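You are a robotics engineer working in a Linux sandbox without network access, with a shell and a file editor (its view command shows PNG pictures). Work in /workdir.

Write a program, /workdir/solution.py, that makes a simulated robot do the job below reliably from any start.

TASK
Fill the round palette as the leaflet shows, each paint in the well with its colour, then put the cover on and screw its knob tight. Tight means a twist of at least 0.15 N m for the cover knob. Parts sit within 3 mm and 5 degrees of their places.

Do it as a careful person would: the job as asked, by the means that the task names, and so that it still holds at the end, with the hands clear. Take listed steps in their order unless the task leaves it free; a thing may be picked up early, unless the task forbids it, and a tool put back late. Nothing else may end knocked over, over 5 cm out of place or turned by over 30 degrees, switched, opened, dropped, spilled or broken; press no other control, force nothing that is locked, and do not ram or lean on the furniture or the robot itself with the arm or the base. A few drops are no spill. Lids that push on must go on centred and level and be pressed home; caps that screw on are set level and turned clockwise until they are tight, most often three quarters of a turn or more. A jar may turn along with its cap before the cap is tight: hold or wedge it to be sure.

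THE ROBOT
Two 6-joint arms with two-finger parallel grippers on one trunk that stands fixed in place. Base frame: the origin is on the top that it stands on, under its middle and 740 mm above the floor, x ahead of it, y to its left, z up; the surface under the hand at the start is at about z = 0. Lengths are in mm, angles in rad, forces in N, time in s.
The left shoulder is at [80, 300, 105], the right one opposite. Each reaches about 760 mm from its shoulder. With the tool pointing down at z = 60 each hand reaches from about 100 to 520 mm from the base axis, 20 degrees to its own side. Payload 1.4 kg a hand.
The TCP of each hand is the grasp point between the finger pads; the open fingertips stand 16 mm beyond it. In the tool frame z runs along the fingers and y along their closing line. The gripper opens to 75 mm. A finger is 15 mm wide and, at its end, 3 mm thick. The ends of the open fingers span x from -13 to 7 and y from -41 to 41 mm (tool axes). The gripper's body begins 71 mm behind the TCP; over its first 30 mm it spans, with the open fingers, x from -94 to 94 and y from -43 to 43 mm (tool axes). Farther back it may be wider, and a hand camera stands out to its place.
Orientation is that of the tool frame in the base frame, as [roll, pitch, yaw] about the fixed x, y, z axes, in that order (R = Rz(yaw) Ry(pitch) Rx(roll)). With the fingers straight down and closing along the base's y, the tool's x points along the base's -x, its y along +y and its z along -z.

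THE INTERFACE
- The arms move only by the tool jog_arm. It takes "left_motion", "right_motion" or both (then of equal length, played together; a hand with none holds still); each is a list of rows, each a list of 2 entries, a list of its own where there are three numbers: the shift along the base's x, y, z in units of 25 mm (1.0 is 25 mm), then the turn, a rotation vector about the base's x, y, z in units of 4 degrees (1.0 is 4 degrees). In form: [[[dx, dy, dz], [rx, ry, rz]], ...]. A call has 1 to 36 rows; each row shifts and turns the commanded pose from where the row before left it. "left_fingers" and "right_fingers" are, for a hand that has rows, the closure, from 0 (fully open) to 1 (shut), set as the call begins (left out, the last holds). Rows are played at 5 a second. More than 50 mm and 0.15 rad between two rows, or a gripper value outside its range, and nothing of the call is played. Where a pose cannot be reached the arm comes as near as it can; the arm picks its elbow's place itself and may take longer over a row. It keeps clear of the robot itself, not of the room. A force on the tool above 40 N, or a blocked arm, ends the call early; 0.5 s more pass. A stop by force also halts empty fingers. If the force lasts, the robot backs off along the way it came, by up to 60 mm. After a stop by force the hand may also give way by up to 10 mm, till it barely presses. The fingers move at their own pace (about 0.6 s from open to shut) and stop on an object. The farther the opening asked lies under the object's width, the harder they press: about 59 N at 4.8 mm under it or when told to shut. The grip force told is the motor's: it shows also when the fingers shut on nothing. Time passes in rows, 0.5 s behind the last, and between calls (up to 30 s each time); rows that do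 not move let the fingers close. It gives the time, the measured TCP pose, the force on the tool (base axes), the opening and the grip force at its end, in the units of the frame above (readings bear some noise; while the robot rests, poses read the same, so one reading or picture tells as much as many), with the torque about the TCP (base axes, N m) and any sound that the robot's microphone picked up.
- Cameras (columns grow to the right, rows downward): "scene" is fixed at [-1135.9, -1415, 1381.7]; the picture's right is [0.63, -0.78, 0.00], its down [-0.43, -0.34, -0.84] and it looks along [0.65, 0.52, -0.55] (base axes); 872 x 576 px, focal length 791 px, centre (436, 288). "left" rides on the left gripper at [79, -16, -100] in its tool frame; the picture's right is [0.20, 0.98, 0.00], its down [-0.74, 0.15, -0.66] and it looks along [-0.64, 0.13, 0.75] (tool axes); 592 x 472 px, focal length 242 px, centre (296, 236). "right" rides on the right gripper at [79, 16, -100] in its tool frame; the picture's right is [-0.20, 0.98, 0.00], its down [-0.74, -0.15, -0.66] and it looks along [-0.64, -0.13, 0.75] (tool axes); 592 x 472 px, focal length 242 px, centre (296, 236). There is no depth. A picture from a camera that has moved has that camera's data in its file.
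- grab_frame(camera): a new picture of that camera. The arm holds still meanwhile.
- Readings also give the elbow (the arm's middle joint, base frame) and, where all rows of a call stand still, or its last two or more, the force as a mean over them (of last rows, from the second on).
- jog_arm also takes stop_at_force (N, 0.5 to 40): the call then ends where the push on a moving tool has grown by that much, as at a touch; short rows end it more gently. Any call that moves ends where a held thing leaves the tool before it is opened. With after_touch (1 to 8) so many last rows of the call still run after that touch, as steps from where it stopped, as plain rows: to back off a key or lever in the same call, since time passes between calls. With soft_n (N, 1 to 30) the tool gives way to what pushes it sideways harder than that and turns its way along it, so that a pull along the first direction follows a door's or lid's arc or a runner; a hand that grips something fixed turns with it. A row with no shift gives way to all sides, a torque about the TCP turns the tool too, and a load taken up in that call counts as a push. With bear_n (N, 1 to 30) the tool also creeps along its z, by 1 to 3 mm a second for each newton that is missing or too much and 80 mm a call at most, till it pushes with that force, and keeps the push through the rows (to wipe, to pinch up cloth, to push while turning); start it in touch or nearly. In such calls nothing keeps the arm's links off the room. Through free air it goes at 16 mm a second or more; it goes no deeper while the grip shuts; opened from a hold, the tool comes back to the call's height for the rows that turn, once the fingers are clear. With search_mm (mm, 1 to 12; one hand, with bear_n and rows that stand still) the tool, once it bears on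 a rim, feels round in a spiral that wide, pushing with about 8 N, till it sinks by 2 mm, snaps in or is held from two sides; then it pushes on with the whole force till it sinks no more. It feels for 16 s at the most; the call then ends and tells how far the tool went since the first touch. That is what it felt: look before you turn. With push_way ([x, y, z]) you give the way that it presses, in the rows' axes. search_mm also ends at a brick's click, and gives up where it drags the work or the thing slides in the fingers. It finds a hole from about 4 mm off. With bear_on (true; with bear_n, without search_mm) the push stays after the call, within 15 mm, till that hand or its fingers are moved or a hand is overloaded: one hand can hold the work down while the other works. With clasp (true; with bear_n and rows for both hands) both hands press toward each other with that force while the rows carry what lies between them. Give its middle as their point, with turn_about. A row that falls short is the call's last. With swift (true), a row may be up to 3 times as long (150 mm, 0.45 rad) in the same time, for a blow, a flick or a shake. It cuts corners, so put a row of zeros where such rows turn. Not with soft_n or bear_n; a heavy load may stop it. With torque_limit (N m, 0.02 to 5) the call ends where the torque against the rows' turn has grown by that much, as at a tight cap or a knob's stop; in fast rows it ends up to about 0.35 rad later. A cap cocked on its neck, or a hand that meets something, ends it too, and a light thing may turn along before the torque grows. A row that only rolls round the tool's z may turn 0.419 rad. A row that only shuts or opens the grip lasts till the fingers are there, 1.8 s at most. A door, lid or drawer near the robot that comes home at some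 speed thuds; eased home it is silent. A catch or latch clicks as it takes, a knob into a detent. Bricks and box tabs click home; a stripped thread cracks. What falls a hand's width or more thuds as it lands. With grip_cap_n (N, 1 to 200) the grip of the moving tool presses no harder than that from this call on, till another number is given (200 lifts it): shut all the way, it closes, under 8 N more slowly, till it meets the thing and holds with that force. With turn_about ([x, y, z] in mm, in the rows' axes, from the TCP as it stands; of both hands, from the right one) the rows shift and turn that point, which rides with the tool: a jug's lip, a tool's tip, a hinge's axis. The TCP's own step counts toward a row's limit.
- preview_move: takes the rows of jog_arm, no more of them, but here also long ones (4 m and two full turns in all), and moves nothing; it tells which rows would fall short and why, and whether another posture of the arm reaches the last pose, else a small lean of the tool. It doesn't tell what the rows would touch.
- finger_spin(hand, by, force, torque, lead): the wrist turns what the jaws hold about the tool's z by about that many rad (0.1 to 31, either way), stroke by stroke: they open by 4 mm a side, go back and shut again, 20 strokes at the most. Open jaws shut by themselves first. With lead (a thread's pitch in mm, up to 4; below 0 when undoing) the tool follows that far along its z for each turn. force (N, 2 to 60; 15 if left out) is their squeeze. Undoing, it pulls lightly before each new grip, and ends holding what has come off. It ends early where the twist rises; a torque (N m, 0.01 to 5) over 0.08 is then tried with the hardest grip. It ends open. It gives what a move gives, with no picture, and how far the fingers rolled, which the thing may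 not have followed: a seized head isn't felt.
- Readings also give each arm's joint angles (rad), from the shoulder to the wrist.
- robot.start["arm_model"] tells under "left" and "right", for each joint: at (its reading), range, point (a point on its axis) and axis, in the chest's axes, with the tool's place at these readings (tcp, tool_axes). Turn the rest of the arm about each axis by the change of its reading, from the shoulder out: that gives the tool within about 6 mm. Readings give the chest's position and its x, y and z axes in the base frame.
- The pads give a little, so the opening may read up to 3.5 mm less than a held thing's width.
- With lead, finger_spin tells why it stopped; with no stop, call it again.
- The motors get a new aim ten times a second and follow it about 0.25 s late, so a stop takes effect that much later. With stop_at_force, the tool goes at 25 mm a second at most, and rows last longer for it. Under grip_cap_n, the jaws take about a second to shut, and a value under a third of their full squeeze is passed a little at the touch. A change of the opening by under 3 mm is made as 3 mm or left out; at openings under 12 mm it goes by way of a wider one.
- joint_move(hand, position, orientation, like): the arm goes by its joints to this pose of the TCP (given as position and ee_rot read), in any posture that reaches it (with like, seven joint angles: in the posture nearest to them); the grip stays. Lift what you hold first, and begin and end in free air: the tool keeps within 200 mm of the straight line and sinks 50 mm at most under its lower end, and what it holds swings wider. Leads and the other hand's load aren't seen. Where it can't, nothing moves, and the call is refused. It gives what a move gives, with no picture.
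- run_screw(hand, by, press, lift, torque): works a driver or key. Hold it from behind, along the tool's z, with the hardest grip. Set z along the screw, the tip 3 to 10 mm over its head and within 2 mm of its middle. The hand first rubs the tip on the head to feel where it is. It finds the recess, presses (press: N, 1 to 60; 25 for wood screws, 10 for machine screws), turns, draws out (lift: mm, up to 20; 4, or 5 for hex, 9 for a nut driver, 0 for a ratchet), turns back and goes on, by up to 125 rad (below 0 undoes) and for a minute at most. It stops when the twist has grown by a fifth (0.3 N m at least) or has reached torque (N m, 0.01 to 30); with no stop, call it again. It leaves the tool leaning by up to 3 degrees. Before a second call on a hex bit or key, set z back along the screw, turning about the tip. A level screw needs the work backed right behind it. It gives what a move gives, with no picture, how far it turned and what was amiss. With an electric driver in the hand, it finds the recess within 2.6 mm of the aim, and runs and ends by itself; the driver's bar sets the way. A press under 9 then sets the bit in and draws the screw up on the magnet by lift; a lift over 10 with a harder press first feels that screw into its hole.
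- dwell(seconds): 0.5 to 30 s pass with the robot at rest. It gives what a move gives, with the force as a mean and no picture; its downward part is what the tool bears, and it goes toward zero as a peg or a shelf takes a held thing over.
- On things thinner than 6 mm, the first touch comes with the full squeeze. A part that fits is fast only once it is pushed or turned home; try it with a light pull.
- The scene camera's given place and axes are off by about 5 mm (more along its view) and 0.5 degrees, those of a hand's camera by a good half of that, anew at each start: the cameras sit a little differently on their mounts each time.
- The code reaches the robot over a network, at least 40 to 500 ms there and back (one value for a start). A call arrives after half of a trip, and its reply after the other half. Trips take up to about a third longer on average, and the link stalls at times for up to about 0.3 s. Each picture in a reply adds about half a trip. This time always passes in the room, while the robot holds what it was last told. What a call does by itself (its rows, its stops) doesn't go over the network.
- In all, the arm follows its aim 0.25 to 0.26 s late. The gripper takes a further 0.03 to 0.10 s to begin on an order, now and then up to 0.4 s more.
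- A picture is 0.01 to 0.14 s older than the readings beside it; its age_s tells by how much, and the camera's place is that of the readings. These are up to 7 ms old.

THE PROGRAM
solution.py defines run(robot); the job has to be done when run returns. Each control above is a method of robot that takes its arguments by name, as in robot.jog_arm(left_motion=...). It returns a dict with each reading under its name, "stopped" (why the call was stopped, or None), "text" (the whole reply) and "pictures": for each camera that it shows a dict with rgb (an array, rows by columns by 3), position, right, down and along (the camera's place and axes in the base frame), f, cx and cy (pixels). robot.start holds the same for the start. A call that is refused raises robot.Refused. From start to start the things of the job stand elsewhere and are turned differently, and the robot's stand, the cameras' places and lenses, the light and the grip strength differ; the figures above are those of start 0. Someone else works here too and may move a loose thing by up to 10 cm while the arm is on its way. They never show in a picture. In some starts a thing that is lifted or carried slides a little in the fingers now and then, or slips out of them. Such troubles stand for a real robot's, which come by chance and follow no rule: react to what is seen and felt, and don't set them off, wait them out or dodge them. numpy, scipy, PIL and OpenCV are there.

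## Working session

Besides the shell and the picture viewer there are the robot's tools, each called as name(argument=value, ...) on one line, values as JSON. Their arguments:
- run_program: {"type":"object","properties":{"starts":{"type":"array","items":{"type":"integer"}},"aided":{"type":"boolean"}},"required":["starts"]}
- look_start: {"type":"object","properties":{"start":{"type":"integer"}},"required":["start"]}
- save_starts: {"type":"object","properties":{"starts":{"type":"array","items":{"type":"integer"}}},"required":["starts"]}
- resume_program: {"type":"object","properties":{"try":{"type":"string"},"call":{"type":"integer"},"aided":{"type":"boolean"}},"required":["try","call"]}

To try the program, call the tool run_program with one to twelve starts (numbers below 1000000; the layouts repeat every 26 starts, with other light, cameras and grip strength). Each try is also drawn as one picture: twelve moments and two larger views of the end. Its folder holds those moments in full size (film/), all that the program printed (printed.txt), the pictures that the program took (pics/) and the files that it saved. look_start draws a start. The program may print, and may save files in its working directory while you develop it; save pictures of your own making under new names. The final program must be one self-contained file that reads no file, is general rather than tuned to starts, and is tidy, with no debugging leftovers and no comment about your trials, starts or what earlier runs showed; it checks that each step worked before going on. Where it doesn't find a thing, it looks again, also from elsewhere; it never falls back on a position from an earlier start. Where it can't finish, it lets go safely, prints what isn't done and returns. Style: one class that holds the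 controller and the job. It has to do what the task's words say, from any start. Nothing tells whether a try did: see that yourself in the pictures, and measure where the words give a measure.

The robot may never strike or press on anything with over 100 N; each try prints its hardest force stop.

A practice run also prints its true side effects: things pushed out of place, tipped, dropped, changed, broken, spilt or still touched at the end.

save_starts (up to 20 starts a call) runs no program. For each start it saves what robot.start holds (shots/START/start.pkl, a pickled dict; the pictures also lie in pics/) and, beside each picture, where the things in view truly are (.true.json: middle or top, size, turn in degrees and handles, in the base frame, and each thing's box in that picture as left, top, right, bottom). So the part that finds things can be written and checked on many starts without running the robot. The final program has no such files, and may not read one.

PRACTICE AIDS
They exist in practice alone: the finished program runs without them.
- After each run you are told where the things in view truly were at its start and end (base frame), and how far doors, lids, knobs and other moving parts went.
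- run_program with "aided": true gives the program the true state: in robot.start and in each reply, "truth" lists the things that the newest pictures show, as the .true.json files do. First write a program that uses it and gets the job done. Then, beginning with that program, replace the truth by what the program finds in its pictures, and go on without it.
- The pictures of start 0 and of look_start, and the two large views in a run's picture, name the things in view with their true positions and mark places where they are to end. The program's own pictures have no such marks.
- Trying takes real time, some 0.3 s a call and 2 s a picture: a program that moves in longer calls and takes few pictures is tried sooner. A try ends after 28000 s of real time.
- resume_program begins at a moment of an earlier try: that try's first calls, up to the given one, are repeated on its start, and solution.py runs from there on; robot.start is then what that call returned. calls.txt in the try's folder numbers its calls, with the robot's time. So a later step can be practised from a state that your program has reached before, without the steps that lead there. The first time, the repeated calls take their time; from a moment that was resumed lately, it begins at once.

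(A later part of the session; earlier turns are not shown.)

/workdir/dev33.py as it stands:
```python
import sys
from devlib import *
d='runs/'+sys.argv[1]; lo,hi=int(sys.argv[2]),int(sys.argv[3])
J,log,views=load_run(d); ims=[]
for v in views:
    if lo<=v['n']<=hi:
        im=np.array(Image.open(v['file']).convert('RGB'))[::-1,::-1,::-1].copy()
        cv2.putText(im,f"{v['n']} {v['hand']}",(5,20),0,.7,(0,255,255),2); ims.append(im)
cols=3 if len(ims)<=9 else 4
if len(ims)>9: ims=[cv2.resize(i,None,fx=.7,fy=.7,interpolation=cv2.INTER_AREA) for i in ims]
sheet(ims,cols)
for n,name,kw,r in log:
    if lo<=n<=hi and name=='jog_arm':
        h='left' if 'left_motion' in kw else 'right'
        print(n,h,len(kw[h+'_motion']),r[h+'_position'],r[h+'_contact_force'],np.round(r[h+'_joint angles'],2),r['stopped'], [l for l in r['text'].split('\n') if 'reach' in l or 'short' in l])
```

```bash
cd /workdir && for s in 49 43 40; do echo == $s; cat runs/017_start$s/printed.txt | cut -c1-200; done; grep -E 'black' runs/017_start49/notes.txt | cut -c1-200 | head -50
```

```text
== 49
the black pot: the left arm fell short
the black pot: it does not go into its seat
the black pot: it does not go into its seat
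the black pot: it does not go into its seat
Not done: the black pot, the grey pot, the brown pot, the pink pan, the red pan, the orange pan, the yellow pan, the green pan, the teal pan, the blue pan, the purple pan, the cover, the knob (it does
== 43
the black pot: the left arm fell short
the grey pot: the left arm fell short
the grey pot: the left arm fell short
the grey pot: the left arm fell short
the grey pot: the left arm fell short
Not done: the grey pot, the brown pot, the pink pan, the red pan, the orange pan, the yellow pan, the green pan, the teal pan, the blue pan, the purple pan, the cover, the knob (the left arm fell shor
== 40
the green pan: it does not go into its seat
the green pan: it does not go into its seat
the green pan: it does not go into its seat
the knob: it is not on the post
the knob: the knob is nowhere to be seen
the knob: the knob is nowhere to be seen
the knob: the knob is nowhere to be seen
Not done: the knob (the knob is nowhere to be seen).
[0 t=0] survey ['black', 'grey', 'brown', 'red', 'yellow', 'green', 'teal', 'blue', 'purple', 'cover', 'knob']
[24 t=47] checkpoint black
[29 t=50] plan black left [-2.5   9.31 18.99] yaw -75.0 lean 40.0 at [ 139.84 -330.46    0.  ] yaw -7.6 lean 0.0 2.4s lw 176 room 13
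[32 t=58] !! recover black ([151.0, -331.0, 10.0], -75.0, 0)
[83 t=68] plan black right [ 6.88 -3.97 20.22] yaw -30.0 lean 32.0 at [ 139.84 -330.46    0.  ] yaw -7.6 lean 0.0 12.8s lw -0 room 4
[92 t=90] load black True rot [-0.01  0.01 -0.34] pos [ 0.25 -0.35 -0.01] q 0.80 w 25.4  ([150.0, -330.0, 38.0], -75.0, 0)
[94 t=93] load black True rot [0.01 0.01 0.14] pos [-0.07  0.02 -0.01] q 0.76 w 25.4  ([401.0, -175.0, 94.0], -144.0, 1)
[96 t=97] load black True rot [ 0.   -0.    0.02] pos [ 0.15 -0.06 -0.  ] q 0.83 w 25.4  ([397.0, -170.0, 36.0], -143.0, 1)
[98 t=103] load black True rot [-0.03  0.02 -0.72] pos [0.14 0.2  0.  ] q 0.91 w 25.4  ([398.0, -170.0, 29.0], -143.0, 1)
[98 t=103] !! gauge black rot [-0.03  0.02 -0.72] pos [ 1.42  0.46 -1.93] ([398.0, -170.0, 29.0], -143.0, 1)
[101 t=107] load black True rot [-0.   -0.02 -0.02] pos [-0.23 -0.24  0.01] q 0.78 w 25.4  ([398.0, -170.0, 33.0], -144.0, 1)
[103 t=113] load black True rot [-0.02 -0.   -0.4 ] pos [0.02 0.08 0.01] q 0.81 w 25.4  ([398.0, -170.0, 29.0], -144.0, 1)
[103 t=113] !! gauge black rot [-0.02 -0.   -0.4 ] pos [0.02 0.08 0.01] ([398.0, -170.0, 29.0], -144.0, 1)
[106 t=117] load black True rot [-0.01 -0.01 -0.3 ] pos [-0.13  0.11  0.01] q 0.78 w 25.4  ([397.0, -170.0, 35.0], -145.0, 1)
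[108 t=123] load black True rot [-0.   -0.01 -0.08] pos [ 0.11 -0.07  0.01] q 0.78 w 25.4  ([398.0, -170.0, 29.0], -144.0, 1)
[108 t=123] !! gauge black rot [-0.   -0.01 -0.08] pos [ 0.11 -0.07  0.01] ([398.0, -170.0, 29.0], -144.0, 1)
[111 t=127] load black True rot [ 0.   -0.03  0.14] pos [-0.06 -0.    0.02] q 0.94 w 25.4  ([398.0, -170.0, 34.0], -145.0, 1)
[113 t=133] load black True rot [-0.   -0.   -0.06] pos [ 0.04 -0.05  0.01] q 0.84 w 25.4  ([398.0, -170.0, 29.0], -144.0, 1)
[113 t=133] !! gauge black rot [-0.   -0.   -0.06] pos [ 0.04 -0.05  0.01] ([398.0, -170.0, 29.0], -144.0, 1)
[116 t=137] load black True rot [ 0.01 -0.01  0.24] pos [-0.24  0.11  0.01] q 0.84 w 25.4  ([397.0, -168.0, 34.0], -145.0, 1)
[118 t=143] load black True rot [-0.02 -0.01 -0.42] pos [0.09 0.03 0.01] q 0.82 w 25.4  ([398.0, -169.0, 30.0], -145.0, 1)
[118 t=143] !! gauge black rot [-0.02 -0.01 -0.42] pos [0.09 0.03 0.01] ([398.0, -169.0, 30.0], -145.0, 1)
[121 t=147] load black True rot [ 0.01 -0.03  0.27] pos [-0.02 -0.08  0.02] q 0.88 w 25.4  ([397.0, -170.0, 35.0], -145.0, 1)
[123 t=153] load black True rot [-0.01 -0.01 -0.14] pos [ 0.08 -0.03  0.01] q 0.88 w 25.4  ([398.0, -170.0, 29.0], -145.0, 1)
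[123 t=153] !! gauge black rot [-0.01 -0.01 -0.14] pos [ 0.08 -0.03  0.01] ([398.0, -170.0, 29.0], -145.0, 1)
[126 t=157] load black True rot [-0.   -0.01 -0.06] pos [-0.14  0.12  0.02] q 0.82 w 25.4  ([398.0, -169.0, 35.0], -145.0, 1)
[128 t=163] load black True rot [-0.01 -0.   -0.19] pos [ 0.09 -0.02  0.01] q 0.79 w 25.4  ([398.0, -170.0, 29.0], -145.0, 1)
[128 t=163] !! gauge black rot [-0.01 -0.   -0.19] pos [ 0.09 -0.02  0.01] ([398.0, -170.0, 29.0], -145.0, 1)
[131 t=167] load black True rot [-0.   -0.02  0.02] pos [-0.08 -0.03  0.02] q 0.82 w 25.4  ([397.0, -170.0, 35.0], -145.0, 2)
[133 t=173] load black True rot [-0.01 -0.01 -0.12] pos [ 0.11 -0.02  0.01] q 0.82 w 25.4  ([398.0, -170.0, 29.0], -145.0, 1)
[133 t=173] !! gauge black rot [-0.01 -0.01 -0.12] pos [ 0.11 -0.02  0.01] ([398.0, -170.0, 29.0], -145.0, 1)
[136 t=177] load black True rot [-0.01 -0.02 -0.15] pos [-0.12  0.07  0.02] q 0.88 w 25.4  ([398.0, -170.0, 35.0], -145.0, 1)
[136 t=177] !! recover black ([398.0, -170.0, 35.0], -145.0, 1)
[141 t=183] load black True rot [ 0.01 -0.01  0.21] pos [ 0.49 -0.13  0.01] q 0.82 w 25.4  ([396.0, -169.0, 92.0], -144.0, 1)
[143 t=187] load black True rot [-0.   -0.01 -0.09] pos [-0.21  0.14  0.01] q 0.85 w 25.4  ([397.0, -171.0, 33.0], -143.0, 2)
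[145 t=192] load black True rot [-0.01 -0.01 -0.13] pos [-0.01  0.01  0.01] q 0.70 w 25.4  ([398.0, -170.0, 29.0], -143.0, 1)
[145 t=192] !! gauge black rot [-0.01 -0.01 -0.13] pos [-0.01  0.01  0.01] ([398.0, -170.0, 29.0], -143.0, 1)
[148 t=197] load black True rot [-0.   -0.01 -0.06] pos [ 0.08 -0.03  0.01] q 0.82 w 25.4  ([398.0, -170.0, 35.0], -143.0, 2)
[150 t=202] load black True rot [-0.   -0.01 -0.01] pos [-0.   -0.    0.01] q 0.73 w 25.4  ([399.0, -170.0, 29.0], -143.0, 0)
[150 t=202] !! gauge black rot [-0.   -0.01 -0.01] pos [-0.   -0.    0.01] ([399.0, -170.0, 29.0], -143.0, 0)
[153 t=207] load black True rot [ 0.02 -0.02  0.46] pos [-0.2   0.1   0.01] q 0.72 w 25.4  ([397.0, -169.0, 34.0], -143.0, 2)
[155 t=212] load black True rot [-0.01 -0.01 -0.25] pos [ 0.13 -0.08  0.01] q 0.76 w 25.4  ([398.0, -170.0, 29.0], -143.0, 1)
[155 t=212] !! gauge black rot [-0.01 -0.01 -0.25] pos [ 0.13 -0.08  0.01] ([398.0, -170.0, 29.0], -143.0, 1)
[158 t=217] load black True rot [ 0.01 -0.03  0.24] pos [ 0.01 -0.1   0.01] q 0.82 w 25.4  ([398.0, -171.0, 34.0], -143.0, 2)
[160 t=222] load black True rot [-0.01  0.   -0.18] pos [0.01 0.08 0.  ] q 0.79 w 25.4  ([399.0, -170.0, 29.0], -143.0, 0)
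[160 t=222] !! gauge black rot [-0.01  0.   -0.18] pos [0.01 0.08 0.  ] ([399.0, -170.0, 29.0], -143.0, 0)
[163 t=227] load black True rot [-0.01 -0.01 -0.25] pos [-0.04  0.01  0.02] q 0.82 w 25.4  ([397.0, -170.0, 34.0], -143.0, 2)
[165 t=232] load black True rot [-0.01 -0.   -0.16] pos [0.05 0.04 0.01] q 0.76 w 25.4  ([399.0, -169.0, 29.0], -143.0, 1)
[165 t=232] !! gauge black rot [-0.01 -0.   -0.16] pos [0.05 0.04 0.01] ([399.0, -169.0, 29.0], -143.0, 1)
[168 t=237] load black True rot [-0.02 -0.01 -0.48] pos [-0.09  0.1   0.02] q 0.76 w 25.4  ([396.0, -170.0, 34.0], -144.0, 2)
```

```bash
cd /workdir && python3 dev33.py 017_start49 94 103 | cut -c1-200; grep -E 'green' runs/017_start40/notes.txt | cut -c1-200 | head -24;  grep -E 'knob' runs/017_start40/notes.txt | cut -c1-220 | head -30
```

```text
95 right 15 [393.4, -177.0, 46.5] [0.8, -0.2, -0.3] [0.02 0.16 0.   2.18 0.6  1.07 1.92] None []
97 right 23 [394.3, -175.8, 38.0] [-0.5, -2.8, 3.9] [0.01 0.18 0.   2.21 0.53 1.04 1.91] None []
99 right 3 [391.8, -176.2, 47.6] [0.6, -0.2, -1.1] [0.01 0.16 0.   2.18 0.59 1.04 1.91] None []
100 right 10 [395.1, -177.6, 43.7] [1.0, -0.4, 0.3] [0.02 0.17 0.   2.18 0.58 1.06 1.93] None []
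102 right 23 [394.4, -175.6, 38.1] [-2.0, -2.6, 4.9] [0.01 0.18 0.   2.21 0.53 1.04 1.92] None []
[198 t=349] checkpoint green
[198 t=349] plan green right [-0.   -4.13 21.92] yaw 90.0 lean 16.0 at [495.7  -26.77   0.  ] yaw -5.7 lean 0.0 0.1s lw 353 room 16
[211 t=368] load green True rot [-0.03 -0.09 -0.  ] pos [ 0.11  0.17 -0.01] q 0.78 w 37.9  ([496.0, -17.0, 45.0], -5.0, 1)
[213 t=371] load green True rot [0.01 0.18 0.25] pos [0.07 0.14 0.02] q 0.88 w 37.9  ([411.0, -134.0, 51.0], 44.0, 2)
[215 t=374] load green True rot [0.03 0.06 0.12] pos [-0.03 -0.03  0.01] q 0.85 w 37.9  ([413.0, -134.0, 39.0], 44.0, 1)
[217 t=380] load green True rot [ 0.02 -0.12 -0.27] pos [-0.15  0.13 -0.01] q 0.93 w 37.9  ([413.0, -133.0, 28.0], 44.0, 1)
[217 t=380] !! gauge green rot [ 0.02 -0.12 -0.27] pos [ 2.7   0.63 -3.51] ([413.0, -133.0, 28.0], 44.0, 1)
[220 t=384] load green True rot [-0.01  0.02  0.06] pos [-0.91  0.61  0.  ] q 0.63 w 37.9  ([412.0, -132.0, 35.0], 44.0, 0)
[222 t=390] load green True rot [-0.05  0.02  0.09] pos [ 0.   -0.05  0.  ] q 0.62 w 37.9  ([412.0, -134.0, 28.0], 44.0, 1)
[222 t=390] !! gauge green rot [-0.05  0.02  0.09] pos [ 0.   -0.05  0.  ] ([412.0, -134.0, 28.0], 44.0, 1)
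[225 t=394] load green True rot [-0.02  0.   -0.14] pos [-0.01 -0.01 -0.  ] q 0.60 w 37.9  ([411.0, -131.0, 35.0], 45.0, 0)
[227 t=400] load green True rot [0.03 0.01 0.15] pos [-0.02  0.02  0.  ] q 0.62 w 37.9  ([413.0, -134.0, 28.0], 44.0, 0)
[227 t=400] !! gauge green rot [0.03 0.01 0.15] pos [-0.02  0.02  0.  ] ([413.0, -134.0, 28.0], 44.0, 0)
[230 t=404] load green True rot [-0.03  0.   -0.16] pos [-0.    0.05  0.  ] q 0.63 w 37.9  ([412.0, -131.0, 34.0], 44.0, 0)
[232 t=410] load green True rot [-0.1   0.46  0.46] pos [ 0.36 -0.19  0.04] q 0.70 w 37.9  ([412.0, -132.0, 28.0], 44.0, 1)
[232 t=410] !! gauge green rot [-0.1   0.46  0.46] pos [ 0.36 -0.19  0.04] ([412.0, -132.0, 28.0], 44.0, 1)
[235 t=414] load green True rot [-0.08  0.38 -0.24] pos [ 0.3  -0.01  0.04] q 0.68 w 37.9  ([411.0, -131.0, 35.0], 45.0, 1)
[237 t=419] load green True rot [0.03 0.38 0.27] pos [0.15 0.09 0.04] q 0.88 w 37.9  ([414.0, -131.0, 30.0], 44.0, 2)
[237 t=419] !! gauge green rot [0.03 0.38 0.27] pos [-2.33 -0.33  3.09] ([414.0, -131.0, 30.0], 44.0, 2)
[240 t=423] load green True rot [ 0.04 -0.42  0.04] pos [ 0.36 -0.35 -0.04] q 0.80 w 37.9  ([414.0, -134.0, 37.0], 45.0, 1)
[242 t=429] load green True rot [ 0.08 -0.35 -0.27] pos [-0.14 -0.08 -0.03] q 0.88 w 37.9  ([413.0, -134.0, 28.0], 44.0, 2)
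[242 t=429] !! gauge green rot [ 0.08 -0.35 -0.27] pos [ 2.08  0.31 -2.77] ([413.0, -134.0, 28.0], 44.0, 2)
[245 t=433] load green True rot [-0.01  0.26 -0.  ] pos [-0.49  0.41  0.03] q 0.65 w 37.9  ([412.0, -132.0, 34.0], 44.0, 1)
[247 t=438] load green True rot [0.06 0.23 0.23] pos [ 0.14 -0.12  0.02] q 0.90 w 37.9  ([413.0, -134.0, 28.0], 44.0, 1)
[0 t=0] survey ['black', 'grey', 'brown', 'red', 'yellow', 'teal', 'blue', 'purple', 'knob']
[493 t=881] checkpoint knob
[493 t=881] plan knob left [-1.07  3.99 21.92] yaw 105.0 lean 16.0 at [575.39 171.12   0.  ] yaw 0.4 lean 0.0 0.2s lw 374 room 16
[507 t=904] load knob True rot [-0.02 -0.07 -0.18] pos [-0.05 -0.35  0.03] q 0.64 w 30.0  ([565.0, 182.0, 31.0], -60.0, 1)
[509 t=908] load knob True rot [-0.06 -0.04 -0.56] pos [-0.1  -0.16  0.02] q 0.70 w 30.0  ([260.0, -34.0, 43.0], -164.0, 1)
[512 t=914] plan knob right [ 0.  0. 20.] yaw 150.0 lean 0.0 at [260. -40.   0.] yaw -105.0 lean 0.0 0.0s lw 139 room 15
[522 t=930] load knob True rot [-0.01 -0.08 -0.  ] pos [-0.17 -0.25 -0.04] q 0.92 w 31.0  ([260.0, -37.0, 32.0], -166.0, 1)
[524 t=932] load knob True rot [-0.   -0.06 -0.  ] pos [ 0.01  0.02 -0.03] q 0.91 w 31.0  ([357.0, -183.0, 93.0], 166.0, 1)
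[526 t=936] load knob True rot [-0.01 -0.03 -0.  ] pos [ 0.01 -0.02 -0.02] q 0.92 w 31.0  ([357.0, -185.0, 88.0], 166.0, 0)
[532 t=954] knob z None q 0.12 ([376.0, -139.0, 48.0], -97.0, 180) ([359.0, -185.0, 35.0], -91.0, 0)
[532 t=954] !! recover knob ([376.0, -139.0, 48.0], -97.0, 180)
[536 t=958] survey ['knob']
[572 t=1024] !! recover knob ([376.0, -139.0, 48.0], -97.0, 180)
[576 t=1028] survey ['knob']
[612 t=1093] !! recover knob ([376.0, -139.0, 48.0], -97.0, 180)
[616 t=1097] survey ['knob']
```

View /workdir/tmp/a.png

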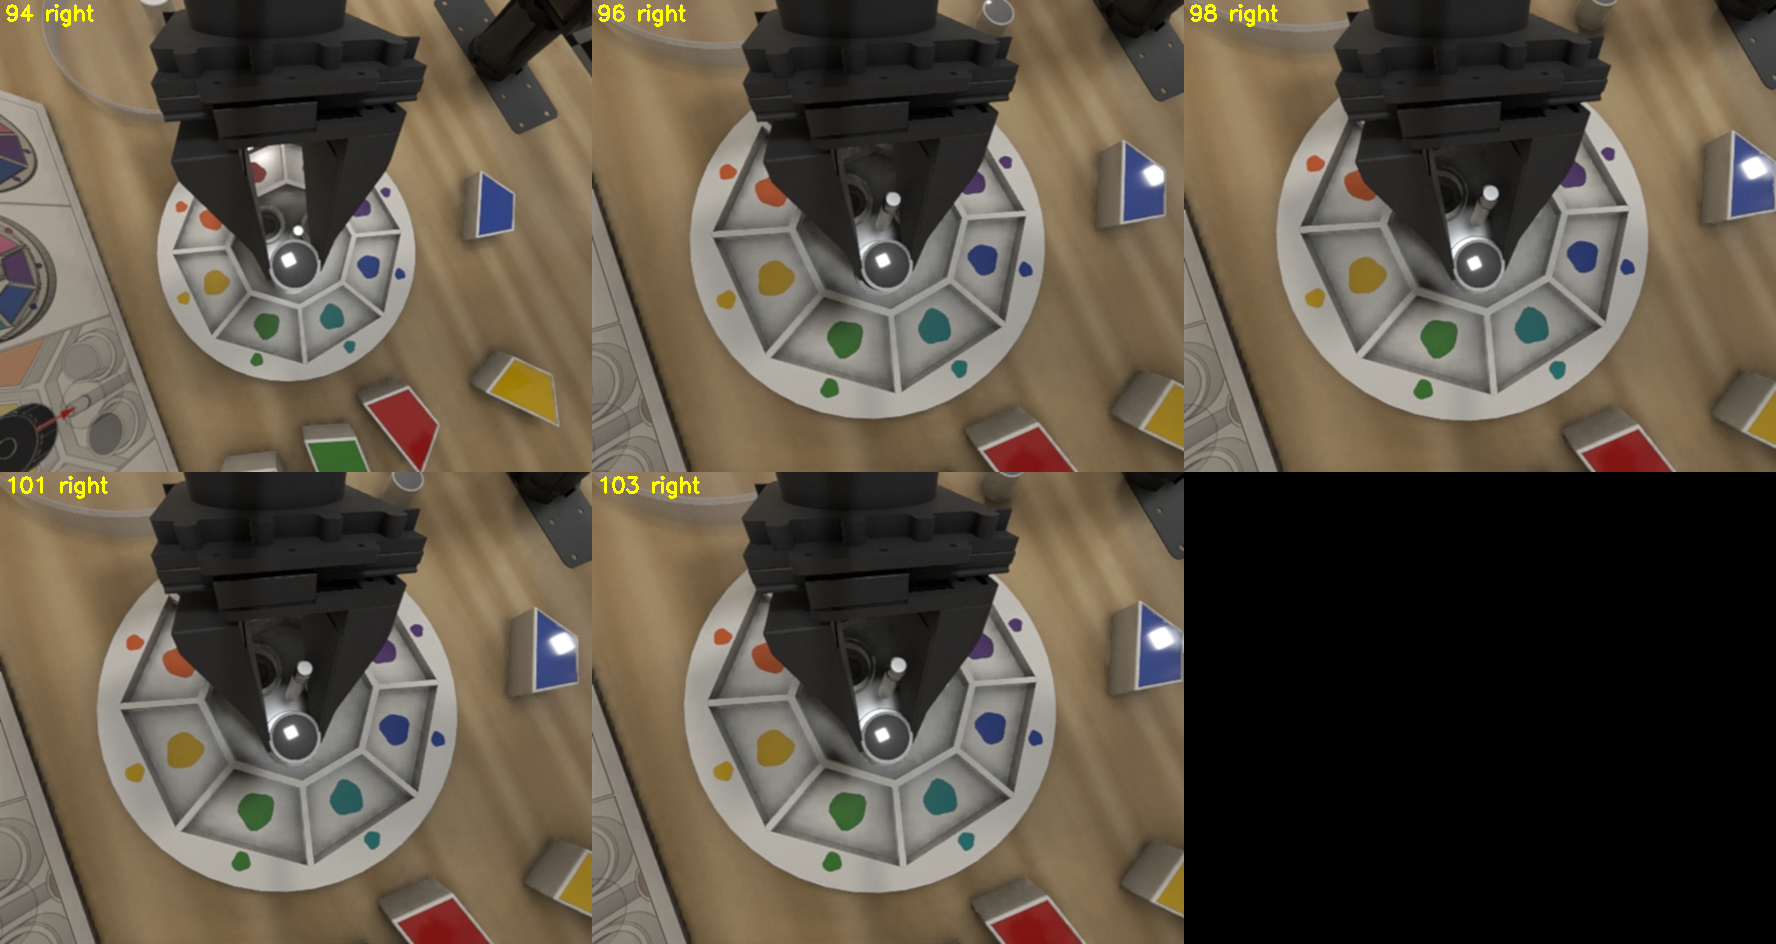

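```bash
cd /workdir && awk -F'[][ ]' '$2>=470 && $2<=536' runs/017_start40/notes.txt | cut -c1-220; python3 dev33.py 017_start40 484 536 | cut -c1-200 | tail -12
```

```text
[470 t=838] settle rot [-0.44  0.59  0.11] pos [-0.9   0.83 -0.51]
[471 t=838] load purple True rot [-0.03  0.08 -0.12] pos [0.08 0.09 0.02] q 0.86 w 37.9  ([284.0, -183.0, 36.0], 179.0, 2)
[472 t=843] shaken to 8.8 z 15.0 [-1.5, 0.6, 3.9]
[475 t=846] seated purple True q 1.00 [ 0.   -0.01  0.   -0.9  -0.71 -0.86] ([285.0, -184.0, 22.0], 179.0, 0)
[475 t=846] checkpoint cover
[475 t=846] plan cover right [ 0.  0. 38.] yaw -30.0 lean 0.0 at [ 398.   -496.31    0.  ] yaw -5.6 lean 0.0 0.0s lw 235 room 25
[478 t=852] settle rot [ 0.45  0.26 -0.01] pos [ 0.26  1.94 -0.84]
[480 t=856] settle rot [0.1  0.15 0.22] pos [0.34 1.13 0.85]
[484 t=859] !! load cover True rot [-0.28  1.55  0.  ] pos [-1.09  0.13  3.05] q 0.75 w 28.8 SLID ([406.0, -486.0, 42.0], -86.0, 0)
[486 t=863] load cover True rot [-0.14  0.03  0.11] pos [ 0.56  0.06 -0.01] q 0.66 w 28.8  ([357.0, -188.0, 99.0], -32.0, 2)
[487 t=866] settle rot [-0.05  0.08 -0.07] pos [ 0.29 -1.1  -1.82]
[488 t=866] load cover True rot [-0.07  0.04  0.04] pos [ 0.01  0.06 -0.01] q 0.72 w 28.8  ([358.0, -187.0, 78.0], -31.0, 2)
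[489 t=871] shaken to 41.0 z 42.4 [2.6, 0.9, 0.0]
[490 t=878] shaken to 17.8 z 21.4 [2.2, 1.0, -0.2]
[493 t=881] seated cover True q 0.78 [-0.   -0.   -0.    0.06 -0.02  0.23] ([359.0, -185.0, 39.0], -31.0, 0)
[493 t=881] checkpoint knob
[493 t=881] plan knob left [-1.07  3.99 21.92] yaw 105.0 lean 16.0 at [575.39 171.12   0.  ] yaw 0.4 lean 0.0 0.2s lw 374 room 16
[497 t=890] settle rot [ 0.12  0.15 -0.19] pos [-0.16 -0.89 -0.5 ]
[499 t=894] settle rot [0.12 0.13 0.18] pos [-0.03  0.83  1.98]
[501 t=897] settle rot [ 0.14  0.25 -0.06] pos [-0.51 -0.84 -2.06]
[503 t=901] settle rot [ 0.12 -0.09  0.32] pos [1.09 0.47 1.02]
[507 t=904] load knob True rot [-0.02 -0.07 -0.18] pos [-0.05 -0.35  0.03] q 0.64 w 30.0  ([565.0, 182.0, 31.0], -60.0, 1)
[509 t=908] load knob True rot [-0.06 -0.04 -0.56] pos [-0.1  -0.16  0.02] q 0.70 w 30.0  ([260.0, -34.0, 43.0], -164.0, 1)
[510 t=911] settle rot [-0.36  0.37  0.03] pos [0.16 0.03 2.78]
[512 t=914] plan knob right [ 0.  0. 20.] yaw 150.0 lean 0.0 at [260. -40.   0.] yaw -105.0 lean 0.0 0.0s lw 139 room 15
[516 t=923] settle rot [ 0.1  -0.03  0.09] pos [-0.09 -0.69  1.86]
[518 t=927] settle rot [ 0.09 -0.03 -0.13] pos [ 0.52  0.29 -0.14]
[522 t=930] load knob True rot [-0.01 -0.08 -0.  ] pos [-0.17 -0.25 -0.04] q 0.92 w 31.0  ([260.0, -37.0, 32.0], -166.0, 1)
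[524 t=932] load knob True rot [-0.   -0.06 -0.  ] pos [ 0.01  0.02 -0.03] q 0.91 w 31.0  ([357.0, -183.0, 93.0], 166.0, 1)
[525 t=936] settle rot [ 0.12  0.23 -0.11] pos [0.04 0.02 0.76]
[526 t=936] load knob True rot [-0.01 -0.03 -0.  ] pos [ 0.01 -0.02 -0.02] q 0.92 w 31.0  ([357.0, -185.0, 88.0], 166.0, 0)
[527 t=940] shaken to 62.5 z 67.0 [3.0, 1.3, 2.9]
[528 t=944] twist 1.79 True [-0.03, 0.03, 0.02] [2.7, 1.9, 1.7] 51.1
[531 t=954] settle rot [0.29 0.28 0.44] pos [0.5  1.16 0.74]
[532 t=954] knob z None q 0.12 ([376.0, -139.0, 48.0], -97.0, 180) ([359.0, -185.0, 35.0], -91.0, 0)
[532 t=954] !! recover knob ([376.0, -139.0, 48.0], -97.0, 180)
[536 t=958] !! recovered None ([376.0, -139.0, 48.0], -97.0, 180)
[536 t=958] survey ['knob']
518 right 15 [258.4, -30.4, 19.9] [-0.2, 0.2, 0.3] [0.92 0.46 0.   1.68 0.99 1.59 0.19] None []
520 right 3 [258.2, -30.0, 19.9] [0.9, -0.9, 0.6] [0.92 0.46 0.   1.68 0.99 1.59 0.19] None []
521 right 3 [258.2, -31.8, 43.9] [0.6, 0.6, -1.8] [0.92 0.44 0.   1.61 1.09 1.59 0.18] None []
523 right 10 [359.3, -181.3, 101.3] [-3.4, -0.8, -2.1] [0.37 0.34 0.   1.52 1.26 1.59 0.12] None []
525 right 12 [359.4, -182.7, 96.6] [1.3, 0.4, 0.5] [0.36 0.35 0.   1.52 1.26 1.58 0.12] None []
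527 right 20 [360.1, -182.0, 86.8] [3.0, 1.3, 2.9] [0.37 0.35 0.   1.56 1.21 1.59 0.12] None []
528 right 15 [365.6, -185.8, 86.6] [2.7, 1.9, 1.7] [0.24 0.17 0.   1.79 1.18 1.6  1.77] None []
529 right 3 [365.6, -185.9, 86.4] [1.4, 0.3, 0.7] [0.24 0.17 0.   1.79 1.18 1.6  1.77] None []
530 right 29 [358.1, -189.6, 86.8] [2.0, 1.5, 0.1] [ 0.5   0.18  0.    1.79  1.19  1.59 -1.61] None []
531 right 8 [357.3, -186.6, 86.9] [-0.3, -0.8, -0.7] [ 0.51  0.16  0.    1.81  1.17  1.58 -1.63] None []
534 right 3 [358.3, -186.7, 106.3] [0.8, 0.5, -2.3] [ 0.51  0.16  0.    1.73  1.25  1.58 -1.63] None []
535 right 3 [358.0, -186.6, 106.4] [0.1, -1.0, -0.3] [ 0.51  0.16  0.    1.73  1.25  1.58 -1.63] None []
```

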